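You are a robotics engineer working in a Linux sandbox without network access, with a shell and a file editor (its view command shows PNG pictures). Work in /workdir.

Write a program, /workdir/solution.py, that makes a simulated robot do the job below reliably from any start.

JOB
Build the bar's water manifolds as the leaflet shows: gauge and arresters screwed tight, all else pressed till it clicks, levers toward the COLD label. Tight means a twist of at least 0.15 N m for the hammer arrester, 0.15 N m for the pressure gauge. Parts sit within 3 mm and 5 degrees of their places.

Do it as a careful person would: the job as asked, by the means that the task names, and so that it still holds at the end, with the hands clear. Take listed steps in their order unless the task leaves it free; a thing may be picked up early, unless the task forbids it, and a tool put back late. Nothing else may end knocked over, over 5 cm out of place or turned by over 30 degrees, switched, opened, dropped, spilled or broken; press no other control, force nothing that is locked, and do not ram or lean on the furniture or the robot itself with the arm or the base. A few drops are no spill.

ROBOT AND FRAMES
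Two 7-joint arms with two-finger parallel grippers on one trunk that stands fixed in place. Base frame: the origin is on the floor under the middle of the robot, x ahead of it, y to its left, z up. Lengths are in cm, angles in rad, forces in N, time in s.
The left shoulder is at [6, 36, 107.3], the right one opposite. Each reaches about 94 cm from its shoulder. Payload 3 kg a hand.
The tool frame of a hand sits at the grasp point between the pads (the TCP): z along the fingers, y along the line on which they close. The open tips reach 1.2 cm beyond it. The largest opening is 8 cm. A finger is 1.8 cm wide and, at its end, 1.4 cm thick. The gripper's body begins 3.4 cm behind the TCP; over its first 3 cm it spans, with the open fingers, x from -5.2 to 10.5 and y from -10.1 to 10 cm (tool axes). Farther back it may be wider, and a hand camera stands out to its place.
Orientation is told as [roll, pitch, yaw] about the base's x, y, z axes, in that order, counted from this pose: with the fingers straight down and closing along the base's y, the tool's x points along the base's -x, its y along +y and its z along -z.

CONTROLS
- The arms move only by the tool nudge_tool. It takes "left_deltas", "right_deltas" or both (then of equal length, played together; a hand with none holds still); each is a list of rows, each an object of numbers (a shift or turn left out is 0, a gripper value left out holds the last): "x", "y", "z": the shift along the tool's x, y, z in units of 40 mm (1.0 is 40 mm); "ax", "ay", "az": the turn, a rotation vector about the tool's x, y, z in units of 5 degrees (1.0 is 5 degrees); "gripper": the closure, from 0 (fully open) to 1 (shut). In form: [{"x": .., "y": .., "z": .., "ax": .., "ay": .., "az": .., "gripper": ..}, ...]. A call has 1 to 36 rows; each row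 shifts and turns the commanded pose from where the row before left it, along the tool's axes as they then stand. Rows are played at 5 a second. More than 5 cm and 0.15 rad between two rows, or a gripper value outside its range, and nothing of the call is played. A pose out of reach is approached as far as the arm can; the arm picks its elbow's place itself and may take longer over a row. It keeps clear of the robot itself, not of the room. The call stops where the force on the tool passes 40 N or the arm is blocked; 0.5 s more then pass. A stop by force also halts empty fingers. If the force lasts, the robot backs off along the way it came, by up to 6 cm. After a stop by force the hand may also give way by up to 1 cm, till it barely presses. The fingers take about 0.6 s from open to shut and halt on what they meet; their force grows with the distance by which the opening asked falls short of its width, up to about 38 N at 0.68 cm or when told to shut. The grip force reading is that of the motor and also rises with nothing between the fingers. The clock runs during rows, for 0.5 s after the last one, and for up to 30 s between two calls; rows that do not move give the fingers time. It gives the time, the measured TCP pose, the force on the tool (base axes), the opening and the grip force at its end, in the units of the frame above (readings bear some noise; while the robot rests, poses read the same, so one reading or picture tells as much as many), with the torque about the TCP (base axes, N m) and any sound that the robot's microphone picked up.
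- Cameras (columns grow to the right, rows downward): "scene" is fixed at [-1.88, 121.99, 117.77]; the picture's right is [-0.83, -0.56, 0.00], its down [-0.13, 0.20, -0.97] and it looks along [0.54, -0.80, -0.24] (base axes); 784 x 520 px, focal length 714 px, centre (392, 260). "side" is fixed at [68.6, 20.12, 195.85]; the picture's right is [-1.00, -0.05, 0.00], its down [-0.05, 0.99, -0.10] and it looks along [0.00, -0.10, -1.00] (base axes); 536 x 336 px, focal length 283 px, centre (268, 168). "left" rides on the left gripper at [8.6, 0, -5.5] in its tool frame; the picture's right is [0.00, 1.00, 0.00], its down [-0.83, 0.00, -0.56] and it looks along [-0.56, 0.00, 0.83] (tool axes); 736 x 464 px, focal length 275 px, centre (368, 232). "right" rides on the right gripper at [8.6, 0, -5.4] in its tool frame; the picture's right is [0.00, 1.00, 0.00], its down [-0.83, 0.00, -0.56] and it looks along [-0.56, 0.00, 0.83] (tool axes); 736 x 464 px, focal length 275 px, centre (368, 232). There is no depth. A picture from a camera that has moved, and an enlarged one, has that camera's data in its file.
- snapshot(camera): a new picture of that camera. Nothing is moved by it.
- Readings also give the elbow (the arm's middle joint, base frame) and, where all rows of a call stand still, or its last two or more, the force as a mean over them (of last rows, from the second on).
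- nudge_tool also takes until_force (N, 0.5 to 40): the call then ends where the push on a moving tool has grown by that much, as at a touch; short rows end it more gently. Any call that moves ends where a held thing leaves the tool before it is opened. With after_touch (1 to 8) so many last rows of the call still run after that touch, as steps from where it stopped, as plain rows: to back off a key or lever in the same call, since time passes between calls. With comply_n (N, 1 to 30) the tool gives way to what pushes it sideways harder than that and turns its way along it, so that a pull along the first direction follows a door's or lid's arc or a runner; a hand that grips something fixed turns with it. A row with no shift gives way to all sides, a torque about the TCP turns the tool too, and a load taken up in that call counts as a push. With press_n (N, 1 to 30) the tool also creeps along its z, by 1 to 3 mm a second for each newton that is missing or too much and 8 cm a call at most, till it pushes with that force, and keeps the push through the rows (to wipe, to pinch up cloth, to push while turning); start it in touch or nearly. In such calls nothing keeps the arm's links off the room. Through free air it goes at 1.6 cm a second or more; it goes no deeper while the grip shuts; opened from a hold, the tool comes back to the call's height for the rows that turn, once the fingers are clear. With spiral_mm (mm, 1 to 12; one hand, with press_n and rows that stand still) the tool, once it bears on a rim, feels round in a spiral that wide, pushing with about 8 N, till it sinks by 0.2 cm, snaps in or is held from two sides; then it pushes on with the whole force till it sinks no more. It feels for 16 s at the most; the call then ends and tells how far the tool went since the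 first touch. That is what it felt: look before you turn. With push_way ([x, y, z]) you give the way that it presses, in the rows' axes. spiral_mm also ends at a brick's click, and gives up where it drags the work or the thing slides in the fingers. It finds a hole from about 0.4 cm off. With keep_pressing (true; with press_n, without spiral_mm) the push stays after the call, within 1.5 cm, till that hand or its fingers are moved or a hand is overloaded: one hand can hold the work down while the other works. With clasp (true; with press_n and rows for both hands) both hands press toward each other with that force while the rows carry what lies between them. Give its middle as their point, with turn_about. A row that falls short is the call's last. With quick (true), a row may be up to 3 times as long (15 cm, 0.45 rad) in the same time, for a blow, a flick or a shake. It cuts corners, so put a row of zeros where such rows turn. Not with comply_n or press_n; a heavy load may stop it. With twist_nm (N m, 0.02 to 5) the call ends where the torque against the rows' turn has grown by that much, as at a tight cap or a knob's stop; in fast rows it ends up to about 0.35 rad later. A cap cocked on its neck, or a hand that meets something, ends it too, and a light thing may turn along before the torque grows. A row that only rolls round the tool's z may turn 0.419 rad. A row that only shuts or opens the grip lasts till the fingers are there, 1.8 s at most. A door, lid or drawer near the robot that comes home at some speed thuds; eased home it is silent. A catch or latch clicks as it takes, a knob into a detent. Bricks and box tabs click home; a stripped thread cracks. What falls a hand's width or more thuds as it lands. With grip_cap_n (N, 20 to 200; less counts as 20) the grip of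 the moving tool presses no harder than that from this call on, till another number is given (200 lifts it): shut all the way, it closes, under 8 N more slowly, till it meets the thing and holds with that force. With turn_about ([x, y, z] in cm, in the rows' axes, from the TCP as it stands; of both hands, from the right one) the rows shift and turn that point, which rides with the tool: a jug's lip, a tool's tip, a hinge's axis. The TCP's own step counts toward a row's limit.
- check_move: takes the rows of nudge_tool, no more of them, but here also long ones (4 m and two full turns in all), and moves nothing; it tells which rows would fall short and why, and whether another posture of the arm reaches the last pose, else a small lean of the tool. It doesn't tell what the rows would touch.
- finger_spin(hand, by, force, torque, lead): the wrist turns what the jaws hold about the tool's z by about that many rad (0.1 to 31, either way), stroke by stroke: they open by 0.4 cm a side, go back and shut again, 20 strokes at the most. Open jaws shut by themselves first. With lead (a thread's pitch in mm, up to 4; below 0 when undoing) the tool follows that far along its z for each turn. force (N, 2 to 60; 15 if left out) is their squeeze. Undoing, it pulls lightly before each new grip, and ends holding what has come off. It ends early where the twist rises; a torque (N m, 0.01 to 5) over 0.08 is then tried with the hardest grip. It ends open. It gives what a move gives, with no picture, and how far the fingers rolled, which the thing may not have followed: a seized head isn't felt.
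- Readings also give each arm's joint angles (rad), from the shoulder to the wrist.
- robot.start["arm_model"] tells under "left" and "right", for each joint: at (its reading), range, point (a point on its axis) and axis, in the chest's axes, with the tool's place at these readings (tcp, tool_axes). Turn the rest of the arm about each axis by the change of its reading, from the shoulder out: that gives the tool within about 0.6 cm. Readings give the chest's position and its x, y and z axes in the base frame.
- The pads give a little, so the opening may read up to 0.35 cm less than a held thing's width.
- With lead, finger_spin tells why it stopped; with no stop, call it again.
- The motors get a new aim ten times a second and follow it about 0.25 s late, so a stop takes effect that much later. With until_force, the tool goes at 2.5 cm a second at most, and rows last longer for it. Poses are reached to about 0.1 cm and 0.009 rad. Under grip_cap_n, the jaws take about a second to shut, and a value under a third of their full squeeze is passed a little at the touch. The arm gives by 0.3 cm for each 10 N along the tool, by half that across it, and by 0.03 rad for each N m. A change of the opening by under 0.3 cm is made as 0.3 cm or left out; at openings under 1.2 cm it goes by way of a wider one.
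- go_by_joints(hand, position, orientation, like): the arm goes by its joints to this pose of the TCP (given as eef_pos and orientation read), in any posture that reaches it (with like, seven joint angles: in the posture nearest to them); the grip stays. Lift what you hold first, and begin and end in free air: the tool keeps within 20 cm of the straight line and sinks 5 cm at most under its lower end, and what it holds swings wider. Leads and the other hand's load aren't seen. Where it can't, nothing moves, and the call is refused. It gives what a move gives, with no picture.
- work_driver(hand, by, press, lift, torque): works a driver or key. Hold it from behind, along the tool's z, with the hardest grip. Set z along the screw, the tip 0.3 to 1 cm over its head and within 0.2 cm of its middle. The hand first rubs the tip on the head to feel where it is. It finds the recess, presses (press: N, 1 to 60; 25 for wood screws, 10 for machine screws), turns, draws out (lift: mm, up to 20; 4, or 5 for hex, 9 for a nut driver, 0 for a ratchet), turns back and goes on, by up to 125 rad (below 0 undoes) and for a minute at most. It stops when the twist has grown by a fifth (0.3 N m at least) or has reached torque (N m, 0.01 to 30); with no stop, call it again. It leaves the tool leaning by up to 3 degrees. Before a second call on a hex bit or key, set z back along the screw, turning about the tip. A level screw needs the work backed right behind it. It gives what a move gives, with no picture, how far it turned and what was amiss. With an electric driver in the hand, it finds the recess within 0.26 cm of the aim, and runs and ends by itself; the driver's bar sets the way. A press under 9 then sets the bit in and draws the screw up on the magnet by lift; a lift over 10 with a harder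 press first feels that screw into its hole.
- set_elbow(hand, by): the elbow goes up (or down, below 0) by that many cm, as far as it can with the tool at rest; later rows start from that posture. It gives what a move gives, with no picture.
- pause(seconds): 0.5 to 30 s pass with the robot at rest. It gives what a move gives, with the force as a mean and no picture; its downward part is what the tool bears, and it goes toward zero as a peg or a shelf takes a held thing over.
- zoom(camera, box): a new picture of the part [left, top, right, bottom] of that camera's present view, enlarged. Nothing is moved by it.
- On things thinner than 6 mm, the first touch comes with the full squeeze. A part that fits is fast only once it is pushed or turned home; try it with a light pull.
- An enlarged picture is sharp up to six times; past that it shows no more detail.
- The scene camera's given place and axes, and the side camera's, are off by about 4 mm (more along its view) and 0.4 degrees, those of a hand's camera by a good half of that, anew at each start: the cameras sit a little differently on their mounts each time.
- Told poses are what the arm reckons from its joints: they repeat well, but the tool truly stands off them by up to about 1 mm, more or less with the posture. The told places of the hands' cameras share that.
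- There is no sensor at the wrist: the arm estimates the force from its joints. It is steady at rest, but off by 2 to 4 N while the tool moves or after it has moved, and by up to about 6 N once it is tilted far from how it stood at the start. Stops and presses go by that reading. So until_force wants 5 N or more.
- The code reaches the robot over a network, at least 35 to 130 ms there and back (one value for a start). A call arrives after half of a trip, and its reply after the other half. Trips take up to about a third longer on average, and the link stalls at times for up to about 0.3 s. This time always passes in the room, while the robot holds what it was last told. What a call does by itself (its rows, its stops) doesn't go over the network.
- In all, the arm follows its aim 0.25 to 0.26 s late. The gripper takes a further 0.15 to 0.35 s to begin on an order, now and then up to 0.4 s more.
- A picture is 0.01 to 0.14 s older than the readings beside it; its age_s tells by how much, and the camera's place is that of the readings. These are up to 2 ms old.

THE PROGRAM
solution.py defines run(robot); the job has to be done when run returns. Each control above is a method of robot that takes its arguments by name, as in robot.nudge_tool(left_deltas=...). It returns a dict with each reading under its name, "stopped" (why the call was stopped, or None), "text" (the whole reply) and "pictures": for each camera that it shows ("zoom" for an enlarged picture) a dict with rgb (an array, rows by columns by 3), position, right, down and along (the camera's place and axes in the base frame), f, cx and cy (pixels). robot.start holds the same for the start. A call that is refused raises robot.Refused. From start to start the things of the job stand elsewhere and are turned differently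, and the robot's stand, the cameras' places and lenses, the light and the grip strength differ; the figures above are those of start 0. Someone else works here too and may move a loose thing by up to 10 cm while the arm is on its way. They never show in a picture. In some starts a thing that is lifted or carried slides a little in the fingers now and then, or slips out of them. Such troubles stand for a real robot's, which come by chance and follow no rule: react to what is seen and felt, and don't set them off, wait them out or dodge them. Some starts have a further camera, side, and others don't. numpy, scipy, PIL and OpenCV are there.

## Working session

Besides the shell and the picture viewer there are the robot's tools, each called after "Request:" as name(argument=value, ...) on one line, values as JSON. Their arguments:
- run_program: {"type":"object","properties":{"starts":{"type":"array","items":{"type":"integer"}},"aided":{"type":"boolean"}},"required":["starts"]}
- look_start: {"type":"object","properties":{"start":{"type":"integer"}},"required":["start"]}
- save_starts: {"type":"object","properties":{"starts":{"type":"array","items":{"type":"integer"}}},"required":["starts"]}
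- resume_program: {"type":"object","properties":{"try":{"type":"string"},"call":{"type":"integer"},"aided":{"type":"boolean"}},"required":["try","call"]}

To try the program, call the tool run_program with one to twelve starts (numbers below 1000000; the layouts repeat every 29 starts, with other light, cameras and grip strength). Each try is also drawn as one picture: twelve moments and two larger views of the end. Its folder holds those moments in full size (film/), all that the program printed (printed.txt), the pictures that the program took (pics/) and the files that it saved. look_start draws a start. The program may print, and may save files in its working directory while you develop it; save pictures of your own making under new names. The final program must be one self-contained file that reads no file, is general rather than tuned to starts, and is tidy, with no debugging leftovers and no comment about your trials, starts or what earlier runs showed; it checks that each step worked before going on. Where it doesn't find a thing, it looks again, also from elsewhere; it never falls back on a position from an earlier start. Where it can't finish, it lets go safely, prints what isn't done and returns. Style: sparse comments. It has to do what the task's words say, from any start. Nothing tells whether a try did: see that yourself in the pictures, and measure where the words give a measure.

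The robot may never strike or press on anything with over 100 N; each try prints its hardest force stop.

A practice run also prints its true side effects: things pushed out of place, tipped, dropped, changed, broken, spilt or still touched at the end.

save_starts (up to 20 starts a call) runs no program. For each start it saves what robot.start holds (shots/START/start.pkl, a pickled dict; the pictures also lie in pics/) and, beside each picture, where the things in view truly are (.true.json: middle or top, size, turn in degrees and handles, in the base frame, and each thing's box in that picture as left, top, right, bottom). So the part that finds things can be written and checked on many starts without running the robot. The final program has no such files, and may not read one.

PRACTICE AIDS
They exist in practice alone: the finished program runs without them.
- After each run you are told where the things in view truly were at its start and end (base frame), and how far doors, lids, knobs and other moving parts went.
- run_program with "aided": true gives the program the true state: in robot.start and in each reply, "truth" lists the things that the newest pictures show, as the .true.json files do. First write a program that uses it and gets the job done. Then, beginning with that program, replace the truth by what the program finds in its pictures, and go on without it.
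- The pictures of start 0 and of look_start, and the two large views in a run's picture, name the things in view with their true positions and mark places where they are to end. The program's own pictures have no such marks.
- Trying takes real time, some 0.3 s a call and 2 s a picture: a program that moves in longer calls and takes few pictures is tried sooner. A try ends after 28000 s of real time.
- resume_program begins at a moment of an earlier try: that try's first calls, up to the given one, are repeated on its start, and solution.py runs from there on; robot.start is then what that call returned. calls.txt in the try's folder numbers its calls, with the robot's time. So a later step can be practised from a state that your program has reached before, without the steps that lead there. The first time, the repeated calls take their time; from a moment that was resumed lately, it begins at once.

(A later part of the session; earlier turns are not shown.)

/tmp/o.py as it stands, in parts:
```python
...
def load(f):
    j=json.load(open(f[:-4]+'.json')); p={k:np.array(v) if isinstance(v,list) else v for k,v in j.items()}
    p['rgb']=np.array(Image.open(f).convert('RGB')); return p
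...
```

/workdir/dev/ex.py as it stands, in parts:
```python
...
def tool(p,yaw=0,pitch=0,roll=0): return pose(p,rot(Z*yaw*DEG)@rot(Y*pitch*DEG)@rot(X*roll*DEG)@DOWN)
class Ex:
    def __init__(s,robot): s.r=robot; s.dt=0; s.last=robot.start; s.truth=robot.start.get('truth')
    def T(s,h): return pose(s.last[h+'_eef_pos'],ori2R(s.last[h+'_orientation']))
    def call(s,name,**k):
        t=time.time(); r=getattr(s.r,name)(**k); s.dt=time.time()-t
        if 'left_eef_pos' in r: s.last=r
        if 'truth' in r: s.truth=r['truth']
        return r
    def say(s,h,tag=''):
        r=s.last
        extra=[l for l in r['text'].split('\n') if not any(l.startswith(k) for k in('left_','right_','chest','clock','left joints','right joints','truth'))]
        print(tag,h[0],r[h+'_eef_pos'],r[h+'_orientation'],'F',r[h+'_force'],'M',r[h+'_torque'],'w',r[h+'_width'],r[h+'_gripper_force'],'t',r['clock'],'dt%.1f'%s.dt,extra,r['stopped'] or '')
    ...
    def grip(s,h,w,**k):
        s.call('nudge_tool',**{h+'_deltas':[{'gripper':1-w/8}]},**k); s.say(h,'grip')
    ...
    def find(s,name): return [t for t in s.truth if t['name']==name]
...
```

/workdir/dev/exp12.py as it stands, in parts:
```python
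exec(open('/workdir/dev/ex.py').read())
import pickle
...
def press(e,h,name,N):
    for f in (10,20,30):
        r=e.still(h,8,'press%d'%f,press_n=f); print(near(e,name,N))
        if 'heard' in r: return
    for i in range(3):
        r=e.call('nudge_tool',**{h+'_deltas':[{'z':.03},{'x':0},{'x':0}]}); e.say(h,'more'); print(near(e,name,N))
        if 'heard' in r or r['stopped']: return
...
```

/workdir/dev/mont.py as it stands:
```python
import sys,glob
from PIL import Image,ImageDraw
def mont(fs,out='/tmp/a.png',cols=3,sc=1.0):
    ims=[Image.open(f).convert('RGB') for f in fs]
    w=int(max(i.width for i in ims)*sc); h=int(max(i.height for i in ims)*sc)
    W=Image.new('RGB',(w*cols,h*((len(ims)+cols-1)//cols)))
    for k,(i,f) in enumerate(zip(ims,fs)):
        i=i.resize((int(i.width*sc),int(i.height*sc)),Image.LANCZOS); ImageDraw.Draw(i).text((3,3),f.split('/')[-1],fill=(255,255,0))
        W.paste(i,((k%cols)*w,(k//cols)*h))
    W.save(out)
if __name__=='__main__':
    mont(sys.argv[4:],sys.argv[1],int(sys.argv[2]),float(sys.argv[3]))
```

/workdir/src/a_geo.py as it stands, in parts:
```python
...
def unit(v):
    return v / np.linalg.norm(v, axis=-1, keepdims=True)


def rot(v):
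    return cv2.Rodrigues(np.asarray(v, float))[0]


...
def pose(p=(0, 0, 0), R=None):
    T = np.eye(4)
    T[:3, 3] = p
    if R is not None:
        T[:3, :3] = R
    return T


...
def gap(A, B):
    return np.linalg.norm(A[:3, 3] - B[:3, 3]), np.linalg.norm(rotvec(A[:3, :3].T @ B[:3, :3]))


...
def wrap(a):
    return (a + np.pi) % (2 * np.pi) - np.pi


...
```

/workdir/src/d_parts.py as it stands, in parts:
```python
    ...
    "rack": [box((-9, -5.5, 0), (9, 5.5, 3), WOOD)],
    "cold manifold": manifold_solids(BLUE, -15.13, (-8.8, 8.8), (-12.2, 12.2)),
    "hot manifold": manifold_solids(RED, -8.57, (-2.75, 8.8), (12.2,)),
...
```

```bash
cd /workdir; cat runs/016_start12/printed.txt | cut -c1-220 | paste - - | cut -c1-200; cat > solution.py <<'E'
exec(open('/workdir/dev/exp12.py').read())
def run(robot):
    e=Ex(robot); h='left'; e.say(h)
    for i in range(12):
        e.call('nudge_tool',left_deltas=[{'z':-.3/4},{'x':0},{'x':0},{'x':0}]); e.say(h); print([(t['foot_top_z'],t['tilt']) for t in e.find('cold manifold')+e.find('manifold board')])
E
```

```text
 r [64.93, 9.61, 82.35] [-0.005, 0.002, -1.031] F [0.2, 0.0, 0.5] M [0.07, 0.07, 0.13] w 4.44 43.7 t 129.0 dt0.0 ['stopped in row 11 (right hand): the torque grew by the amount asked; the commanded po
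[91.0, -89.0]	 r [64.92, 9.66, 82.35] [-0.003, 0.002, -1.168] F [1.0, 1.0, 0.0] M [-0.08, 0.15, 0.07] w 4.44 43.9 t 132.2 dt1.7 [] 
[91.0, -89.0]	 r [64.93, 9.63, 82.35] [-0.003, 0.002, -1.237] F [1.0, 1.0, 0.6] M [-0.1, 0.22, 0.12] w 4.44 44.2 t 133.8 dt2.0 [] 
[91.0, -89.0]	 r [64.93, 9.65, 82.35] [-0.003, 0.002, -1.311] F [0.4, 1.0, -0.7] M [-0.1, 0.14, 0.03] w 4.44 44.1 t 135.3 dt1.7 [] 
[91.0, -89.0]	 r [64.89, 9.67, 82.35] [-0.002, 0.002, -1.382] F [0.2, 0.5, -1.1] M [-0.04, -0.04, -0.05] w 4.44 43.6 t 136.9 dt1.7 [] 
[91.0, -89.0]	 r [64.9, 9.68, 82.35] [-0.002, 0.001, -1.45] F [-0.6, 0.1, 0.2] M [0.0, -0.04, 0.05] w 4.44 43.8 t 138.5 dt1.8 [] 
[91.0, -89.0]	 r [64.92, 9.6, 82.33] [-0.005, 0.0, -1.518] F [-0.9, -0.8, -0.5] M [0.05, -0.01, 0.01] w 4.44 43.6 t 140.1 dt1.8 [] 
[91.0, -89.0]	 r [64.92, 9.63, 82.33] [-0.005, 0.0, -1.59] F [-0.5, 0.3, -1.0] M [0.0, 0.08, 0.02] w 4.44 44.0 t 141.7 dt1.8 [] 
[91.0, -89.0]	 r [64.95, 9.6, 82.33] [-0.003, 0.0, -1.658] F [-0.1, -0.2, -0.5] M [0.05, 0.13, -0.02] w 4.44 44.0 t 143.3 dt2.0 [] 
[91.0, -89.0]	 r [64.86, 9.61, 82.33] [-0.004, 0.0, -1.73] F [1.2, 1.1, -1.3] M [-0.06, 0.16, 0.1] w 4.44 44.6 t 144.8 dt1.7 [] 
[91.0, -89.0]	 r [64.88, 9.61, 82.33] [-0.002, 0.0, -1.801] F [1.8, 0.7, -0.8] M [0.02, 0.15, 0.09] w 4.44 43.9 t 146.4 dt1.7 [] 
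[91.0, -89.0]	 r [64.88, 9.63, 82.33] [-0.002, 0.0, -1.866] F [1.6, 0.4, -0.5] M [0.01, 0.18, 0.08] w 4.44 43.8 t 148.0 dt1.6 [] 
[91.0, -89.0]	 r [64.9, 9.61, 82.34] [-0.005, -0.002, -1.899] F [1.1, 0.4, 0.3] M [-0.1, 0.16, -0.08] w 4.44 43.7 t 149.6 dt1.9 [] 
[91.0, -89.0]	 r [64.9, 9.61, 82.34] [-0.005, -0.002, -1.899] F [1.4, 0.5, 0.2] M [-0.1, 0.19, -0.07] w 4.44 44.0 t 151.2 dt1.5 [] 
[91.0, -89.0]	 r [64.9, 9.61, 82.34] [-0.005, -0.002, -1.899] F [1.2, 0.4, 0.3] M [-0.09, 0.17, -0.06] w 4.44 43.8 t 152.8 dt1.5 [] 
[91.0, -89.0]	 r [64.9, 9.61, 82.34] [-0.005, -0.002, -1.899] F [1.2, 0.4, 0.1] M [-0.1, 0.17, -0.09] w 4.44 44.3 t 154.3 dt1.5 [] 
[91.0, -89.0]	 r [64.9, 9.61, 82.34] [-0.005, -0.002, -1.899] F [1.3, 0.3, 0.2] M [-0.07, 0.18, -0.09] w 4.44 43.8 t 155.9 dt1.5 [] 
[91.0, -89.0]	 r [64.9, 9.61, 82.34] [-0.005, -0.002, -1.899] F [1.2, 0.4, 0.2] M [-0.1, 0.16, -0.08] w 4.44 43.5 t 157.5 dt1.8 [] 
[91.0, -89.0]	 r [64.9, 9.61, 82.34] [-0.005, -0.002, -1.899] F [1.1, 0.3, 0.2] M [-0.08, 0.17, -0.09] w 4.44 43.9 t 159.0 dt1.6 [] 
[91.0, -89.0]	 r [64.9, 9.61, 82.34] [-0.005, -0.002, -1.899] F [1.2, 0.4, 0.3] M [-0.1, 0.17, -0.09] w 4.44 43.5 t 160.7 dt1.4 [] 
[91.0, -89.0]	 r [64.9, 9.61, 82.34] [-0.005, -0.002, -1.899] F [1.2, 0.5, 0.2] M [-0.12, 0.17, -0.1] w 4.44 43.8 t 162.2 dt1.5 [] 
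[91.0, -89.0]	 r [64.9, 9.61, 82.34] [-0.005, -0.002, -1.899] F [1.2, 0.4, 0.3] M [-0.11, 0.18, -0.08] w 4.44 43.9 t 163.8 dt1.4 [] 
[91.0, -89.0]	 r [64.9, 9.61, 82.34] [-0.005, -0.002, -1.899] F [1.1, 0.3, 0.2] M [-0.11, 0.18, -0.08] w 4.44 44.0 t 165.4 dt1.4 [] 
[91.0, -89.0]	 r [64.9, 9.61, 82.34] [-0.005, -0.002, -1.899] F [1.1, 0.5, 0.2] M [-0.1, 0.14, -0.08] w 4.44 44.4 t 167.0 dt1.7 [] 
[91.0, -89.0]	
```

Request:
resume_program(try="runs/013_start12", call=17, aided=true)

```text
start 12: the program ran to its end; ended at 50 s after 12 calls; force stops 0; side effects: wm cold is still touched; picture: runs/017_start12/film.png
truly, at the start (base frame, cm): manifold board middle [69.0, -2.3, 75.3], turned -89.0 degrees; hot manifold middle [83.0, 9.2, 75.8], turned -90.0 degrees; hot valve middle [72.5, 24.7, 75.1], turned -18.0 degrees; pipe stub middle [78.0, -25.4, 79.0], turned -83.0 degrees; hot valve middle [61.3, 25.7, 75.1], turned -55.0 degrees; pipe stub middle [72.9, -32.2, 79.0], turned -83.0 degrees; hot valve middle [85.4, 38.9, 75.1], turned 36.0 degrees; pipe stub middle [79.6, -37.3, 79.0], turned -83.0 degrees; hammer arrester middle [61.3, -34.3, 75.3], turned 64.0 degrees; cold manifold middle [52.8, 2.3, 77.3], turned -92.0 degrees; cold valve middle [47.6, 21.0, 75.1], turned -91.0 degrees; pipe stub middle [72.1, -26.2, 79.0], turned -83.0 degrees; cold valve middle [62.3, 47.6, 75.1], turned -131.0 degrees; pipe stub middle [78.8, -31.4, 79.0], turned -83.0 degrees; cold valve middle [57.5, 33.1, 75.1], turned -86.0 degrees; pipe stub middle [73.6, -38.1, 79.0], turned -83.0 degrees
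truly, at the end (base frame, cm): manifold board middle [69.0, -2.3, 75.3], turned -89.0 degrees; hot manifold middle [83.0, 9.2, 75.8], turned -90.0 degrees; hot valve middle [72.5, 24.7, 75.1], turned -18.0 degrees; pipe stub middle [78.0, -25.4, 79.0], turned -83.0 degrees; hot valve middle [61.3, 25.7, 75.1], turned -55.0 degrees; pipe stub middle [72.9, -32.2, 79.0], turned -83.0 degrees; hot valve middle [85.4, 38.9, 75.1], turned 36.0 degrees; pipe stub middle [79.6, -37.3, 79.0], turned -83.0 degrees; hammer arrester middle [61.3, -34.3, 75.3], turned 64.0 degrees; cold manifold middle [65.0, -2.3, 80.6], turned 91.0 degrees; cold valve middle [47.6, 21.0, 75.1], turned -92.0 degrees; pipe stub middle [72.1, -26.2, 79.0], turned -83.0 degrees; cold valve middle [62.3, 47.6, 75.1], turned -131.0 degrees; pipe stub middle [78.8, -31.4, 79.0], turned -83.0 degrees; cold valve middle [57.5, 33.1, 75.1], turned -86.0 degrees; pipe stub middle [73.6, -38.1, 79.0], turned -83.0 degrees
 l [65.14, -2.51, 80.65] [0.002, 0.012, -3.126] F [-13.2, 8.1, 34.4] M [0.21, -0.18, 0.05] w 1.57 44.0 t 33.9 dt0.0 [] 
 l [65.14, -2.51, 80.65] [0.002, 0.012, -3.126] F [-10.5, 5.8, 27.6] M [0.0, -0.31, 0.13] w 1.57 43.7 t 35.2 dt1.3 [] 
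[([75.8, 82.4], 0), ([74.0, 76.5], 0)]
 l [65.14, -2.51, 80.65] [0.002, 0.012, -3.126] F [-8.2, 4.2, 21.9] M [-0.07, -0.37, 0.1] w 1.57 43.7 t 36.6 dt1.4 [] 
[([75.8, 82.4], 0), ([74.0, 76.5], 0)]
 l [65.14, -2.51, 80.65] [0.002, 0.012, -3.126] F [-5.8, 2.5, 16.0] M [-0.09, -0.42, 0.1] w 1.57 43.7 t 38.0 dt1.3 [] 
[([75.8, 82.4], 0), ([74.0, 76.5], 0)]
 l [65.15, -2.51, 80.65] [0.002, 0.011, -3.126] F [-3.2, 0.5, 10.3] M [-0.04, -0.42, 0.13] w 1.57 43.7 t 39.3 dt1.4 [] 
[([75.8, 82.4], 0), ([74.0, 76.5], 0)]
 l [65.15, -2.51, 80.65] [0.002, 0.009, -3.128] F [-0.7, -1.3, 4.6] M [-0.09, -0.44, 0.11] w 1.57 44.0 t 40.7 dt1.1 [] 
[([75.8, 82.4], 0), ([74.0, 76.5], 0)]
 l [65.05, -2.38, 80.66] [0.0, 0.003, -3.129] F [-0.3, -1.5, 1.1] M [0.0, -0.39, 0.04] w 1.57 44.1 t 42.1 dt1.2 [] 
[([75.8, 82.4], 0), ([74.0, 76.5], 0)]
 l [65.06, -2.4, 80.81] [0.0, -0.002, -3.128] F [-2.2, -0.2, -4.8] M [0.03, -0.22, 0.14] w 1.57 44.2 t 43.6 dt1.5 [] 
[([75.9, 82.6], 0), ([74.0, 76.5], 0)]
 l [65.05, -2.37, 81.07] [-0.002, -0.002, -3.128] F [-2.0, -0.1, -6.4] M [-0.15, -0.28, 0.01] w 1.57 43.7 t 45.0 dt1.2 [] 
[([76.2, 82.8], 0), ([74.0, 76.5], 0)]
 l [65.06, -2.36, 81.36] [-0.002, -0.002, -3.128] F [-3.2, 0.3, -6.2] M [-0.08, -0.3, 0.22] w 1.57 44.3 t 46.3 dt0.9 [] 
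[([76.5, 83.1], 0), ([74.0, 76.5], 0)]
 l [65.05, -2.36, 81.65] [-0.002, -0.002, -3.128] F [-3.2, -0.4, -5.8] M [0.05, -0.3, 0.08] w 1.57 43.5 t 47.7 dt0.9 [] 
[([76.7, 83.4], 0), ([74.0, 76.5], 0)]
 l [65.07, -2.36, 81.9] [-0.002, -0.002, -3.128] F [-2.9, -0.2, -6.3] M [-0.09, -0.15, -0.1] w 1.57 44.2 t 49.1 dt1.0 [] 
[([77.0, 83.7], 0), ([74.0, 76.5], 0)]
 l [65.06, -2.35, 82.22] [-0.002, -0.002, -3.128] F [-2.7, -0.9, -6.5] M [0.01, -0.23, 0.06] w 1.57 44.4 t 50.4 dt1.1 [] 
[([77.3, 84.0], 0), ([74.0, 76.5], 0)]
```

```bash
cd /workdir; python dev/mont.py /tmp/a.png 8 0.3 $(ls runs/005_start0/pics/*zoom.png | head -64)
```

```text
(no output)
```

View /tmp/a.png

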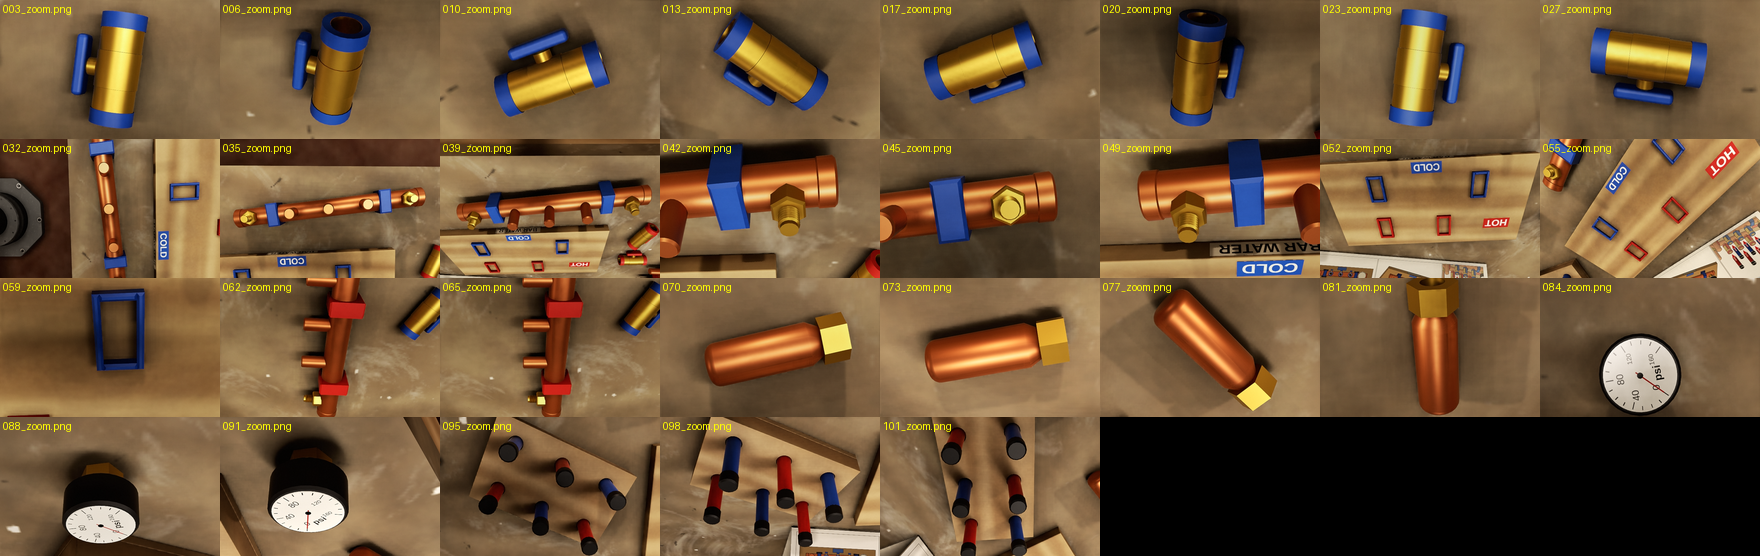

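```bash
cd /workdir; python dev/mont.py /tmp/a.png 2 1 runs/005_start0/pics/042_zoom.png runs/005_start0/pics/049_zoom.png runs/005_start0/pics/035_zoom.png runs/005_start0/pics/039_zoom.png runs/013_start12/pics/023_zoom.png runs/007_start12/pics/0[23]*zoom.png
```

```text
(no output)
```

View /tmp/a.png

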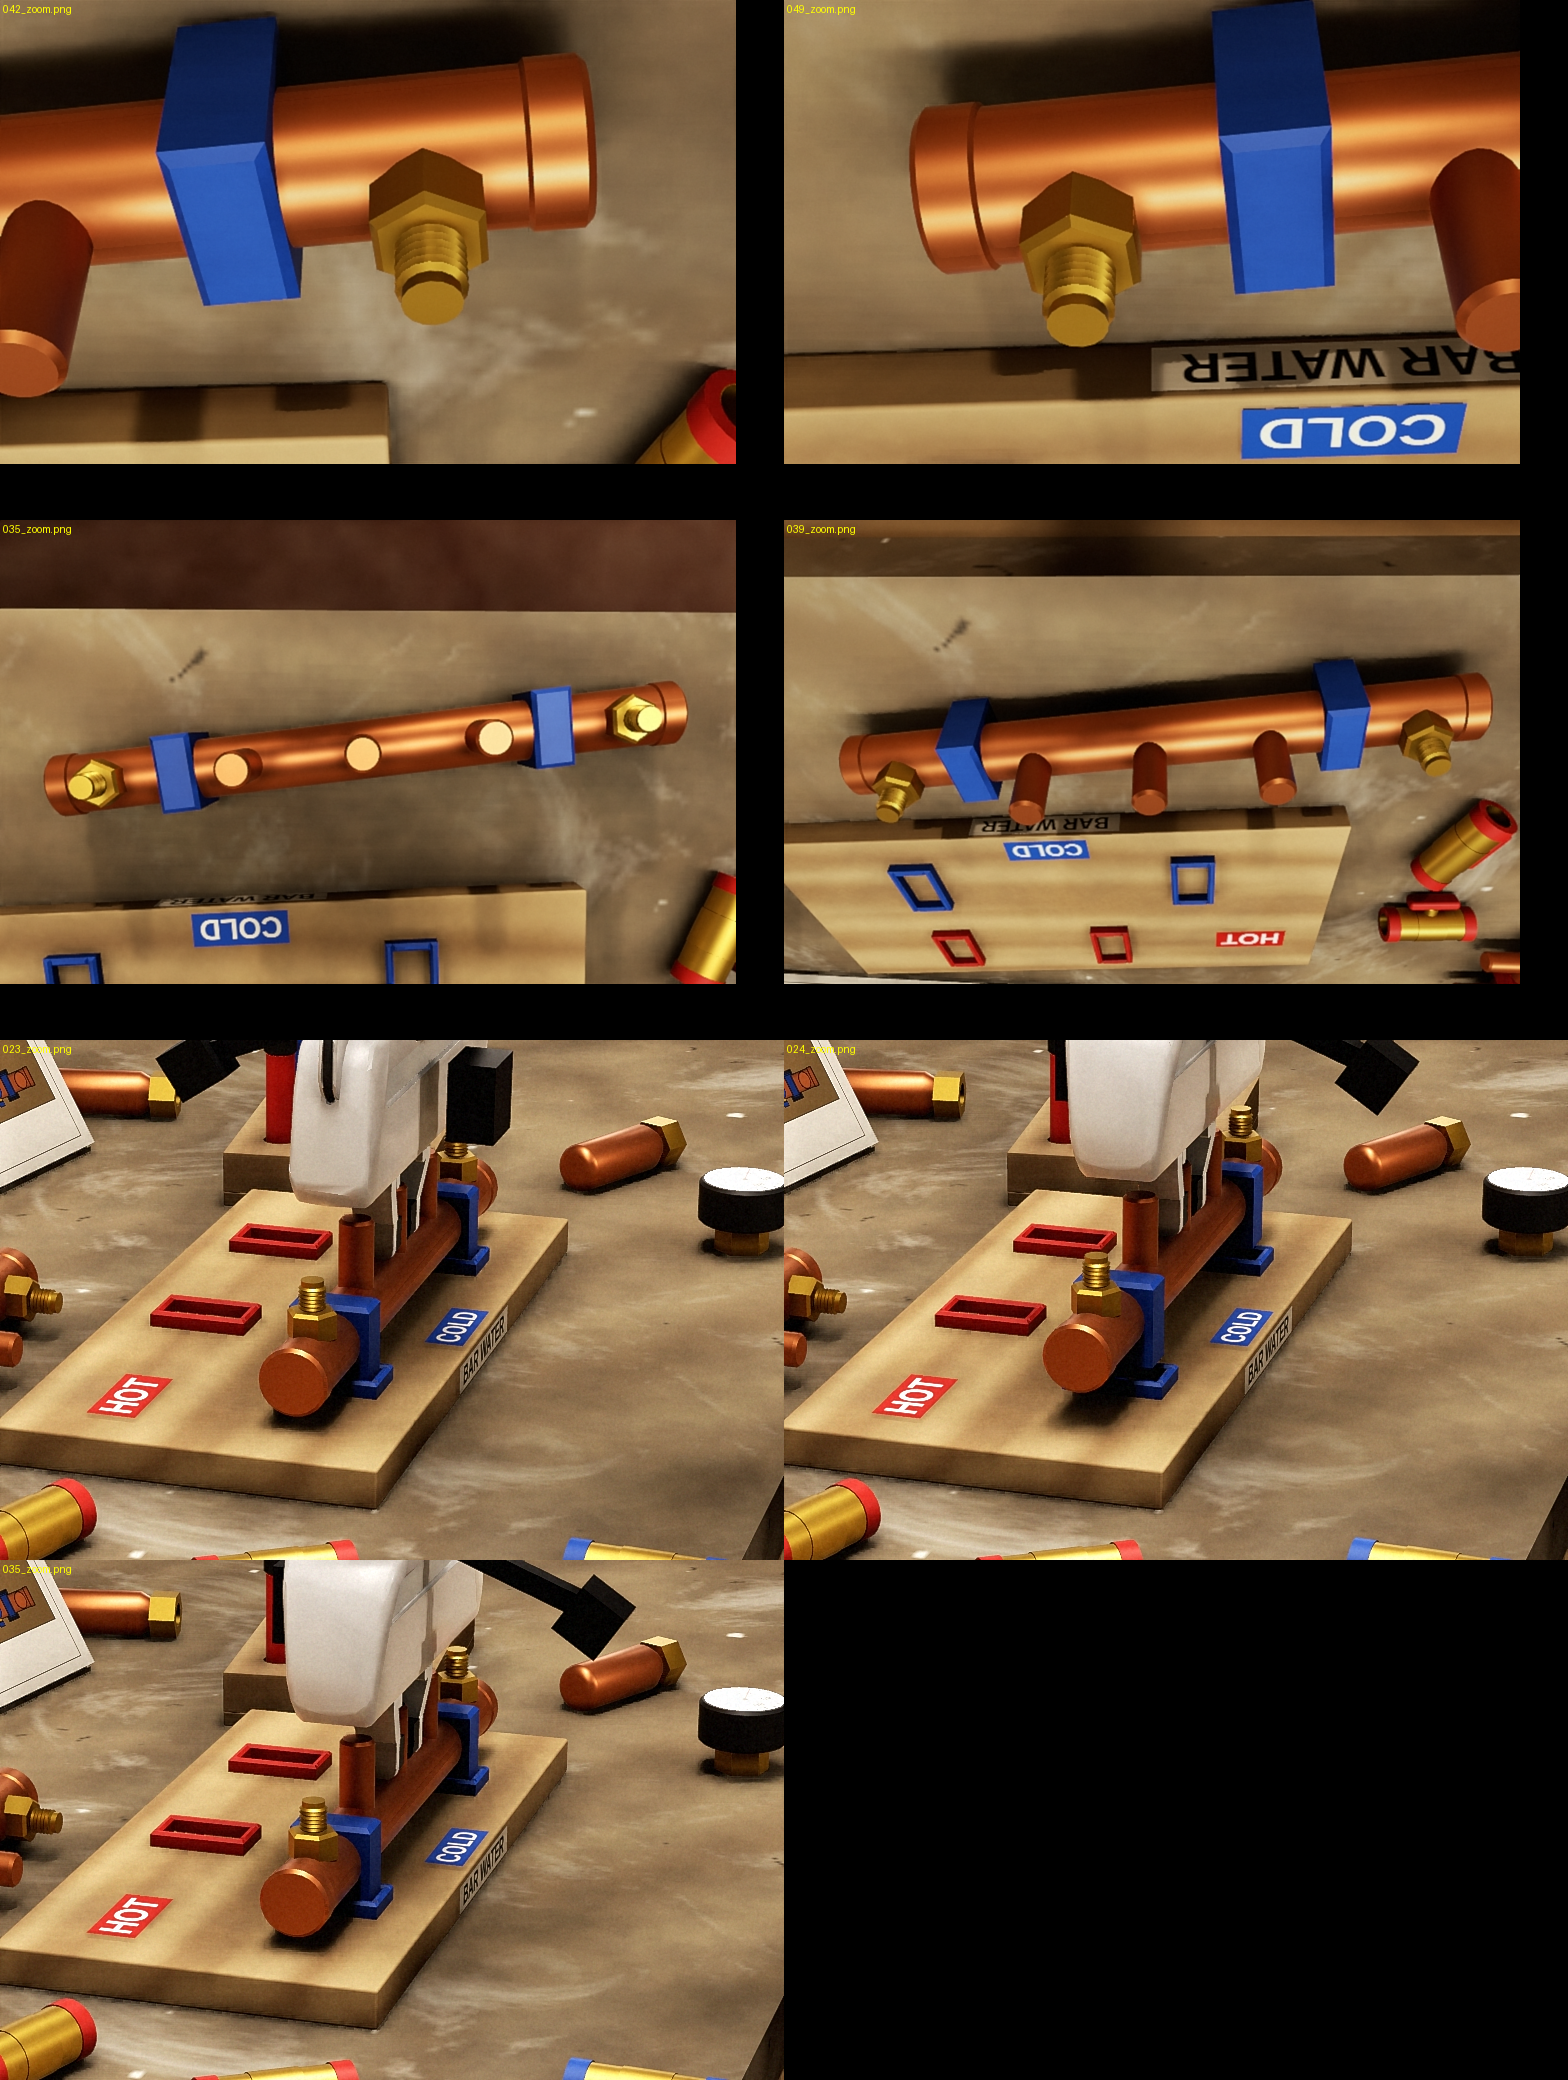

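```bash
cd /workdir; grep -n finger_spin runs/010_start12/calls.txt; cat > solution.py <<'E'
exec(open('/workdir/dev/exp12.py').read())
def run(robot):
    e=Ex(robot); h='right'; e.say(h)
    st=lambda: print([(t['yaw'],t['foot_top_z']) for t in e.find('hammer arrester')+e.find('manifold board')])
    e.grip(h,0); st()
    for i in range(10):
        r=e.call('nudge_tool',right_deltas=[{'az':.4},{'x':0},{'x':0},{'x':0}]); e.say(h); st()
    e.grip(h,4); st()
    for t in (.2,.3,.4,.6,.9):
        e.call('finger_spin',hand=h,by=2,force=30,torque=t,lead=1.75); e.say(h,'spin%.1f'%t); st()
E
```

```text
69:69 112.0 s finger_spin
71:71 114.2 s finger_spin
73:73 116.3 s finger_spin
75:75 118.4 s finger_spin
121:121 234.6 s finger_spin
123:123 287.9 s finger_spin
125:125 301.1 s finger_spin
```

Request:
resume_program(try="runs/010_start12", call=123, aided=true)

```text
start 12: the program ran to its end; ended at 366 s after 17 calls; force stops 0; side effects: none; picture: runs/018_start12/film.png
truly, at the start (base frame, cm): manifold board middle [69.0, -2.3, 75.3], turned -89.0 degrees; hot manifold middle [83.0, 9.2, 75.8], turned -90.0 degrees; hot valve middle [72.5, 24.7, 75.1], turned -18.0 degrees; pipe stub middle [78.0, -25.4, 79.0], turned -83.0 degrees; hot valve middle [61.3, 25.7, 75.1], turned -55.0 degrees; pipe stub middle [72.9, -32.2, 79.0], turned -83.0 degrees; hot valve middle [85.4, 38.9, 75.1], turned 36.0 degrees; pipe stub middle [79.6, -37.3, 79.0], turned -83.0 degrees; hammer arrester middle [61.3, -34.3, 75.3], turned 64.0 degrees; cold manifold middle [52.8, 2.3, 77.3], turned -92.0 degrees; cold valve middle [47.6, 21.0, 75.1], turned -91.0 degrees; pipe stub middle [72.1, -26.2, 79.0], turned -83.0 degrees; cold valve middle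 [62.3, 47.6, 75.1], turned -131.0 degrees; pipe stub middle [78.8, -31.4, 79.0], turned -83.0 degrees; cold valve middle [57.5, 33.1, 75.1], turned -86.0 degrees; pipe stub middle [73.6, -38.1, 79.0], turned -83.0 degrees
truly, at the end (base frame, cm): manifold board middle [62.9, -3.7, 75.3], turned -91.0 degrees; hot manifold middle [83.0, 9.2, 75.8], turned -90.0 degrees; hot valve middle [72.5, 24.7, 75.1], turned -18.0 degrees; pipe stub middle [78.0, -25.4, 79.0], turned -83.0 degrees; hot valve middle [61.3, 25.7, 75.1], turned -55.0 degrees; pipe stub middle [72.9, -32.2, 79.0], turned -83.0 degrees; hot valve middle [85.4, 38.9, 75.1], turned 36.0 degrees; pipe stub middle [79.6, -37.3, 79.0], turned -83.0 degrees; hammer arrester middle [58.6, -15.8, 84.5], turned 171.0 degrees; cold manifold middle [58.9, -3.6, 79.1], turned -91.0 degrees; cold valve middle [47.6, 21.0, 75.1], turned -92.0 degrees; pipe stub middle [72.1, -26.2, 79.0], turned -83.0 degrees; cold valve middle [62.3, 47.6, 75.1], turned -131.0 degrees; pipe stub middle [78.8, -31.4, 79.0], turned -83.0 degrees; cold valve middle [57.5, 33.1, 75.1], turned -86.0 degrees; pipe stub middle [73.6, -38.1, 79.0], turned -83.0 degrees
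0.002, -0.014, 0.873] F [2.0, 2.6, -0.2] M [-0.04, 0.32, 0.61] w 2.55 44.0 t 297.3 dt1.5 [] 
[(172.0, [80.4, 88.6]), (-90.0, [74.0, 76.5])]
 r [59.2, -14.69, 87.15] [0.0, -0.014, 0.836] F [0.9, -0.2, -0.2] M [0.05, 0.24, 0.66] w 2.55 44.0 t 298.6 dt1.4 [] 
[(172.0, [80.4, 88.6]), (-90.0, [74.0, 76.5])]
 r [59.22, -14.66, 87.15] [0.002, -0.014, 0.805] F [1.2, 0.6, 0.0] M [0.16, 0.15, 0.59] w 2.55 44.6 t 300.0 dt1.4 [] 
[(172.0, [80.4, 88.6]), (-90.0, [74.0, 76.5])]
 r [59.21, -14.68, 87.15] [0.0, -0.014, 0.764] F [-0.3, 1.1, -0.2] M [0.0, 0.12, 0.78] w 2.55 44.4 t 301.4 dt1.4 [] 
[(172.0, [80.4, 88.6]), (-90.0, [74.0, 76.5])]
 r [59.22, -14.67, 87.15] [0.0, -0.014, 0.723] F [-0.3, 0.9, -0.2] M [0.09, 0.05, 0.62] w 2.55 43.8 t 302.8 dt1.6 [] 
[(172.0, [80.4, 88.6]), (-90.0, [74.0, 76.5])]
grip r [59.22, -14.67, 87.15] [0.0, -0.014, 0.714] F [-1.5, 0.4, -0.1] M [0.07, -0.04, 0.2] w 4.03 0.0 t 303.9 dt0.9 [] 
[(172.0, [80.4, 88.6]), (-90.0, [74.0, 76.5])]
spin0.2 r [59.23, -14.63, 87.17] [0.003, -0.014, 0.637] F [-0.6, 1.5, 0.9] M [0.0, -0.04, 0.08] w 3.95 0.0 t 316.4 dt10.9 ['fingers rolled: 0.017', 'strokes: 2', 'stopped: the twist at the wrist rose to the torque asked for'] the twist at the wrist rose to the torque asked for
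[(175.0, [80.4, 88.6]), (-90.0, [74.0, 76.5])]
spin0.3 r [59.21, -14.66, 87.19] [-0.001, -0.016, 0.452] F [-0.8, 0.2, 0.5] M [0.14, 0.02, -0.01] w 3.95 0.0 t 329.1 dt10.8 ['fingers rolled: 0.035', 'strokes: 2', 'stopped: the twist at the wrist rose to the torque asked for'] the twist at the wrist rose to the torque asked for
[(173.0, [80.4, 88.6]), (-90.0, [74.0, 76.5])]
spin0.4 r [59.14, -14.67, 87.25] [0.0, -0.016, -0.015] F [0.2, 0.2, -1.4] M [-0.02, 0.06, 0.01] w 4.03 0.1 t 342.8 dt12.2 ['fingers rolled: 0.14', 'strokes: 2', 'stopped: the twist at the wrist rose to the torque asked for'] the twist at the wrist rose to the torque asked for
[(172.0, [80.4, 88.6]), (-90.0, [74.0, 76.5])]
spin0.6 r [59.45, -13.84, 87.04] [0.007, 0.008, -1.927] F [0.0, 0.9, 1.0] M [-0.03, 0.09, 0.15] w 0.0 34.2 t 363.7 dt18.3 ['fingers rolled: 1.1', 'strokes: 2', 'stopped: the grip shut on nothing'] the grip shut on nothing
[(171.0, [80.4, 88.6]), (-91.0, [74.0, 76.5])]
spin0.9 r [59.45, -13.84, 87.04] [0.007, 0.008, -1.927] F [0.1, 0.8, 0.9] M [-0.01, 0.1, 0.14] w 0.0 34.0 t 365.8 dt1.3 ['fingers rolled: 0.0', 'strokes: 0', 'stopped: the jaws are shut, and hold nothing'] the jaws are shut, and hold nothing
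[(171.0, [80.4, 88.6]), (-91.0, [74.0, 76.5])]
```

```bash
cd /workdir; cat runs/018_start12/printed.txt | cut -c1-260
```

```text
 r [59.21, -14.71, 87.13] [-0.002, -0.014, 1.058] F [1.1, 0.6, -0.7] M [0.0, 0.15, 0.25] w 3.92 0.0 t 287.9 dt0.0 ['fingers rolled: 8.988', 'strokes: 6', 'stopped: the twist at the wrist rose to the torque asked for'] the twist at the wrist rose to the torque 
grip r [59.21, -14.71, 87.13] [-0.002, -0.015, 1.056] F [1.2, 0.6, -0.7] M [0.01, 0.12, 0.21] w 2.52 44.0 t 289.0 dt1.0 [] 
[(177.0, [80.4, 88.6]), (-90.0, [74.0, 76.5])]
 r [59.21, -14.71, 87.13] [-0.002, -0.014, 1.035] F [0.8, 0.7, -0.8] M [0.0, 0.13, 0.48] w 2.52 43.8 t 290.4 dt1.5 [] 
[(175.0, [80.4, 88.6]), (-90.0, [74.0, 76.5])]
 r [59.21, -14.7, 87.13] [-0.002, -0.014, 0.997] F [0.8, 0.4, -1.0] M [-0.02, 0.07, 0.31] w 2.52 44.3 t 291.8 dt1.5 [] 
[(173.0, [80.4, 88.6]), (-90.0, [74.0, 76.5])]
 r [59.21, -14.7, 87.13] [-0.002, -0.014, 0.963] F [1.1, 0.8, -0.5] M [-0.08, 0.1, 0.35] w 2.52 43.8 t 293.1 dt1.5 [] 
[(172.0, [80.4, 88.6]), (-90.0, [74.0, 76.5])]
 r [59.21, -14.68, 87.13] [0.001, -0.014, 0.943] F [1.4, 1.0, -0.5] M [-0.06, 0.12, 0.75] w 2.52 44.2 t 294.5 dt1.6 [] 
[(172.0, [80.4, 88.6]), (-90.0, [74.0, 76.5])]
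 r [59.2, -14.71, 87.14] [-0.002, -0.014, 0.906] F [0.7, 1.7, -0.4] M [-0.18, 0.16, 0.73] w 2.55 43.9 t 295.9 dt1.5 [] 
[(172.0, [80.4, 88.6]), (-90.0, [74.0, 76.5])]
 r [59.22, -14.68, 87.14] [0.002, -0.014, 0.873] F [2.0, 2.6, -0.2] M [-0.04, 0.32, 0.61] w 2.55 44.0 t 297.3 dt1.5 [] 
[(172.0, [80.4, 88.6]), (-90.0, [74.0, 76.5])]
 r [59.2, -14.69, 87.15] [0.0, -0.014, 0.836] F [0.9, -0.2, -0.2] M [0.05, 0.24, 0.66] w 2.55 44.0 t 298.6 dt1.4 [] 
[(172.0, [80.4, 88.6]), (-90.0, [74.0, 76.5])]
 r [59.22, -14.66, 87.15] [0.002, -0.014, 0.805] F [1.2, 0.6, 0.0] M [0.16, 0.15, 0.59] w 2.55 44.6 t 300.0 dt1.4 [] 
[(172.0, [80.4, 88.6]), (-90.0, [74.0, 76.5])]
 r [59.21, -14.68, 87.15] [0.0, -0.014, 0.764] F [-0.3, 1.1, -0.2] M [0.0, 0.12, 0.78] w 2.55 44.4 t 301.4 dt1.4 [] 
[(172.0, [80.4, 88.6]), (-90.0, [74.0, 76.5])]
 r [59.22, -14.67, 87.15] [0.0, -0.014, 0.723] F [-0.3, 0.9, -0.2] M [0.09, 0.05, 0.62] w 2.55 43.8 t 302.8 dt1.6 [] 
[(172.0, [80.4, 88.6]), (-90.0, [74.0, 76.5])]
grip r [59.22, -14.67, 87.15] [0.0, -0.014, 0.714] F [-1.5, 0.4, -0.1] M [0.07, -0.04, 0.2] w 4.03 0.0 t 303.9 dt0.9 [] 
[(172.0, [80.4, 88.6]), (-90.0, [74.0, 76.5])]
spin0.2 r [59.23, -14.63, 87.17] [0.003, -0.014, 0.637] F [-0.6, 1.5, 0.9] M [0.0, -0.04, 0.08] w 3.95 0.0 t 316.4 dt10.9 ['fingers rolled: 0.017', 'strokes: 2', 'stopped: the twist at the wrist rose to the torque asked for'] the twist at the wrist rose to the
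[(175.0, [80.4, 88.6]), (-90.0, [74.0, 76.5])]
spin0.3 r [59.21, -14.66, 87.19] [-0.001, -0.016, 0.452] F [-0.8, 0.2, 0.5] M [0.14, 0.02, -0.01] w 3.95 0.0 t 329.1 dt10.8 ['fingers rolled: 0.035', 'strokes: 2', 'stopped: the twist at the wrist rose to the torque asked for'] the twist at the wrist rose to t
[(173.0, [80.4, 88.6]), (-90.0, [74.0, 76.5])]
spin0.4 r [59.14, -14.67, 87.25] [0.0, -0.016, -0.015] F [0.2, 0.2, -1.4] M [-0.02, 0.06, 0.01] w 4.03 0.1 t 342.8 dt12.2 ['fingers rolled: 0.14', 'strokes: 2', 'stopped: the twist at the wrist rose to the torque asked for'] the twist at the wrist rose to the 
[(172.0, [80.4, 88.6]), (-90.0, [74.0, 76.5])]
spin0.6 r [59.45, -13.84, 87.04] [0.007, 0.008, -1.927] F [0.0, 0.9, 1.0] M [-0.03, 0.09, 0.15] w 0.0 34.2 t 363.7 dt18.3 ['fingers rolled: 1.1', 'strokes: 2', 'stopped: the grip shut on nothing'] the grip shut on nothing
[(171.0, [80.4, 88.6]), (-91.0, [74.0, 76.5])]
spin0.9 r [59.45, -13.84, 87.04] [0.007, 0.008, -1.927] F [0.1, 0.8, 0.9] M [-0.01, 0.1, 0.14] w 0.0 34.0 t 365.8 dt1.3 ['fingers rolled: 0.0', 'strokes: 0', 'stopped: the jaws are shut, and hold nothing'] the jaws are shut, and hold nothing
[(171.0, [80.4, 88.6]), (-91.0, [74.0, 76.5])]
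```

```bash
cd /workdir; cat > src/b_arm.py <<'E'
LIMITS = np.array([[-2.862, 2.862], [-1.728, 1.728], [-2.862, 2.862], [0.105, 3.037], [-2.862, 2.862],
                   [-0.576, 3.124], [-3.648, 2.077]])
UPPER, FORE, HAND = np.array([8.25, 0, 31.6]), np.array([-8.25, 0, 38.4]), np.array([-8.8, 0, 20.7])
ROLLS = np.arange(LIMITS[6, 0] + 0.15, LIMITS[6, 1] - 0.15, 0.05)


def dot(a, b):
    return (a * b).sum(-1)


def postures(tools, shoulder, side):
    """The best posture for each tool pose: its cost (inf if out of reach), joints, and ball centres along the arm."""
    mirror = np.array([1, -side, 1.0])
    R = tools[:, :3, :3] * mirror * mirror[:, None]
    c, s = np.cos(ROLLS)[:, None], np.sin(ROLLS)[:, None]
    x, y, z3 = R[:, None, :, 0], R[:, None, :, 1], R[:, None, :, 2]
    x3, y3 = c * x - s * y, s * x + c * y
    wrist = ((tools[:, :3, 3] - shoulder) * mirror)[:, None] - HAND[0] * x3 - HAND[2] * z3
    d = np.linalg.norm(wrist, axis=-1)
    a, b = np.linalg.norm(UPPER), np.linalg.norm(FORE)
    bend = np.arccos(np.clip((d * d - a * a - b * b) / (2 * a * b), -1, 1))
    q4 = bend + np.arctan2(UPPER[0], UPPER[2]) - np.arctan2(FORE[0], FORE[2])
    along = (FORE[2] + UPPER[0] * np.sin(q4) + UPPER[2] * np.cos(q4)) / d
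    u = wrist / d[..., None]
    ux, uz = dot(u, x3), dot(u, z3)
    ratio = along / np.hypot(ux, uz)
    q6 = wrap(np.arctan2(-ux, uz) + np.arccos(np.clip(ratio, -1, 1)))
    z2 = np.cos(q6)[..., None] * z3 - np.sin(q6)[..., None] * x3
    y2 = unit(np.cross(u, z2) + 1e-9)
    x2 = np.cross(y2, z2)
    q5 = np.arctan2(-dot(y3, x2), dot(y3, y2))
    c, s = np.cos(q4)[..., None], np.sin(q4)[..., None]
    x1, z1 = c * x2 + s * z2, c * z2 - s * x2
    flip = np.where(z1[..., 0] - x1[..., 2] < 0, -1, 1)
    q1, q2 = np.arctan2(flip * z1[..., 1], flip * z1[..., 0]), flip * np.arccos(np.clip(z1[..., 2], -1, 1))
    q3 = np.arctan2(flip * y2[..., 2], -flip * x1[..., 2])
    q = np.stack([q1, q2, q3, q4, q5, q6, ROLLS + 0 * q1], -1)
    room = np.minimum(q - LIMITS[:, 0], LIMITS[:, 1] - q)
    cost = (np.maximum(0, 0.45 - room) ** 2).sum(-1) * 12 + 2.5 * y2[..., 2] ** 2 + 0.3 * q5 ** 2
    cost = cost + 0.25 * np.maximum(0, d - 67.5) ** 2
    cost[(room.min(-1) < 0.08) | (d > 71.3) | (np.abs(ratio) > 1) | (x2[..., 2] > 0.3)] = np.inf
    i = np.arange(len(tools)), cost.argmin(1)
    wrist, z2, y3, x3, z3 = wrist[i], z2[i], y3[i], x3[i], z3[:, 0]
    balls = [wrist + k * y3 for k in (-7, 0, 7)] + [wrist - 12 * z2 + k * y3 for k in (-5, 5)]
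    balls += [wrist - k * z2 for k in (22, 30, 38)] + [wrist + HAND[0] * x3 + k * z3 for k in (-3, 3)]
    return cost[i], q[i], np.stack(balls, 1) * mirror + shoulder
E
python - <<'E'
exec(open('/workdir/dev/ex.py').read()); exec(open('/workdir/src/b_arm.py').read())
import pickle
print({tuple(np.round(pickle.load(open(f'shots/{s}/start.pkl','rb'))['chest position'],1)) for s in range(29)})
st=pickle.load(open('shots/3/start.pkl','rb')); print(st['arm_model']['left'].keys() if isinstance(st['arm_model']['left'],dict) else st['arm_model']['left'], str(st['arm_model']['left'])[:700])
P=np.array([pickle.load(open(f'shots/{s}/start.pkl','rb'))[h+'_eef_pos'] for s in range(29) for h in('left','right')]); P[:,1]=abs(P[:,1]); print(P.min(0),P.max(0))
def fk(q,s):
    Ry=lambda a:rot(Y*a); Rz=lambda a:rot(Z*a)
    R1=Rz(q[0])@Ry(q[1])@Rz(q[2]); e=np.array([6,-36,107.3])+R1@[8.25,0,31.6]; R2=R1@Ry(q[3]); w=e+R2@[-8.25,0,38.4]; R3=R2@Rz(q[4])@Ry(q[5])
    M=np.diag([1,s,1.]); return pose(M@(w+R3@[-8.8,0,20.7]),M@R3@Rz(q[6])@M),M@e,M@w
L=[([52,-24,80],0,0),([65,10,90],60,0),([62,-50,88],20,-48),([80,-30,76],0,42),([80,-30,76],180,42),([93,-30,76],180,45),([60,-30,76],90,42),([60,-30,76],-90,42),([50,-30,80],0,-48),([45,-50,105],0,0),([85,-36,76],0,0),([83,-36,76],0,0),([60,-36,76],-120,0),([60,-36,76],0,42)]
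for side in(-1,1):
  Ts=np.array([tool([p[0],-side*p[1],p[2]],-side*y,pi) for p,y,pi in L]); c,q,b=postures(Ts,np.array([6,36*side,107.3]),side)
  for l,T,ci,qi in zip(L,Ts,c,q): print(l,round(ci,2),qi.round(2),np.round(gap(fk(qi,-side)[0],T),3),fk(qi,-side)[1].round())
t=time.time(); postures(np.repeat(Ts,100,0),np.array([6,36,107.3]),1); print(time.time()-t)
E
```

```text
{(np.float64(-0.0), np.float64(-0.0), np.float64(107.3))}
dict_keys(['at', 'range', 'point', 'axis', 'slides', 'tcp', 'tool_axes']) {'at': [0.50684, -0.09076, 0.0843, 2.26491, 0.00908, 0.96744, 0.58486], 'range': [[-2.86234, 2.86234], [-1.72788, 1.72788], [-2.86234, 2.86234], [0.10472, 3.03687], [-2.86234, 2.86234], [-0.57596, 3.12414], [-3.64774, 2.07694]], 'point': [[6.0, 36.0, 0.0], [6.0, 36.0, 0.0], [3.5, 37.39, 31.47], [10.32, 32.81, 32.21], [40.52, 12.68, 17.21], [40.52, 12.68, 17.21], [47.85, 7.82, 6.51]], 'axis': [[0.0, 0.0, -1.0], [0.4855, 0.8742, 0.0], [0.0792, -0.044, -0.9959], [0.5571, 0.8304, 0.0076], [-0.6861, 0.455, 0.5676], [0.5528, 0.8333, 0.0001], [0.0002, -0.0003, 1.0]], 'slides': [False, False, False, False, False, False, False], 'tcp': [47.85, 7.82, -3.49], 'tool_axes': [[-1.0, 0.0009, 0.0002], [0.00
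[27.17  2.05 98.02] [ 66.23  74.46 108.87]
([52, -24, 80], 0, 0) inf [ 0.74  0.8  -0.68  1.86 -2.41 -0.75 -3.5 ] [0. 0.] [ 30. -22. 125.]
([65, 10, 90], 60, 0) inf [ 0.67  1.64  0.04  0.47  3.09 -1.04 -3.5 ] [30.231  0.   ] [ 30. -16.  97.]
([62, -50, 88], 20, -48) 1.1 [-0.28  0.32  0.01  2.26  1.91  0.47 -2.4 ] [0. 0.] [ 23. -41. 135.]
([80, -30, 76], 0, 42) inf [-0.14  2.03 -0.62  0.47 -2.63 -1.43 -3.5 ] [50.874  0.   ] [ 30. -44.  87.]
([80, -30, 76], 180, 42) 1.28 [-0.08  1.01  0.06  1.4  -2.06  0.01 -1.15] [0. 0.] [ 37. -38. 117.]
([93, -30, 76], 180, 45) 7.13 [-0.34  1.62  0.89  0.76 -1.68  0.39 -2.35] [0. 0.] [ 38. -40. 101.]
([60, -30, 76], 90, 42) 3.07 [-0.73  1.34  1.21  1.94 -1.76  1.83 -0.4 ] [0. 0.] [ 35. -51. 112.]
([60, -30, 76], -90, 42) 2.58 [ 0.92  1.15 -1.09  2.04  1.76  1.61  0.5 ] [0. 0.] [ 30. -16. 117.]
([50, -30, 80], 0, -48) 6.32 [-1.43  1.1   1.15  2.69 -2.78  0.93  1.85] [0. 0.] [ 18. -64. 118.]
([45, -50, 105], 0, 0) inf [-0.28  0.15 -0.07  1.94 -3.13 -1.06 -3.5 ] [0. 0.] [ 18. -40. 137.]
([85, -36, 76], 0, 0) inf [-0.11  1.85 -0.43  0.47 -2.59 -0.87 -3.5 ] [37.686  0.   ] [ 34. -42.  91.]
([83, -36, 76], 0, 0) inf [-0.1   1.83 -0.46  0.47 -2.57 -0.91 -3.5 ] [34.311  0.   ] [ 34. -43.  92.]
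([60, -36, 76], -120, 0) inf [-1.37  2.15  1.55  2.13 -2.08  1.85 -3.5 ] [0. 0.] [ 19. -60.  90.]
([60, -36, 76], 0, 42) inf [-0.01  1.82 -0.86  0.47 -2.4  -1.72 -3.5 ] [16.441  0.   ] [ 35. -42.  94.]
([52, -24, 80], 0, 0) inf [ 0.74  0.8  -0.68  1.86 -2.41 -0.75 -3.5 ] [0. 0.] [ 30.  22. 125.]
([65, 10, 90], 60, 0) inf [ 0.67  1.64  0.04  0.47  3.09 -1.04 -3.5 ] [30.231  0.   ] [30. 16. 97.]
([62, -50, 88], 20, -48) 1.1 [-0.28  0.32  0.01  2.26  1.91  0.47 -2.4 ] [0. 0.] [ 23.  41. 135.]
([80, -30, 76], 0, 42) inf [-0.14  2.03 -0.62  0.47 -2.63 -1.43 -3.5 ] [50.874  0.   ] [30. 44. 87.]
([80, -30, 76], 180, 42) 1.28 [-0.08  1.01  0.06  1.4  -2.06  0.01 -1.15] [0. 0.] [ 37.  38. 117.]
([93, -30, 76], 180, 45) 7.13 [-0.34  1.62  0.89  0.76 -1.68  0.39 -2.35] [0. 0.] [ 38.  40. 101.]
([60, -30, 76], 90, 42) 3.07 [-0.73  1.34  1.21  1.94 -1.76  1.83 -0.4 ] [0. 0.] [ 35.  51. 112.]
([60, -30, 76], -90, 42) 2.58 [ 0.92  1.15 -1.09  2.04  1.76  1.61  0.5 ] [0. 0.] [ 30.  16. 117.]
([50, -30, 80], 0, -48) 6.32 [-1.43  1.1   1.15  2.69 -2.78  0.93  1.85] [0. 0.] [ 18.  64. 118.]
([45, -50, 105], 0, 0) inf [-0.28  0.15 -0.07  1.94 -3.13 -1.06 -3.5 ] [0. 0.] [ 18.  40. 137.]
([85, -36, 76], 0, 0) inf [-0.11  1.85 -0.43  0.47 -2.59 -0.87 -3.5 ] [37.686  0.   ] [34. 42. 91.]
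([83, -36, 76], 0, 0) inf [-0.1   1.83 -0.46  0.47 -2.57 -0.91 -3.5 ] [34.311  0.   ] [34. 43. 92.]
([60, -36, 76], -120, 0) inf [-1.37  2.15  1.55  2.13 -2.08  1.85 -3.5 ] [0. 0.] [19. 60. 90.]
([60, -36, 76], 0, 42) inf [-0.01  1.82 -0.86  0.47 -2.4  -1.72 -3.5 ] [16.441  0.   ] [35. 42. 94.]
0.15363383293151855
```

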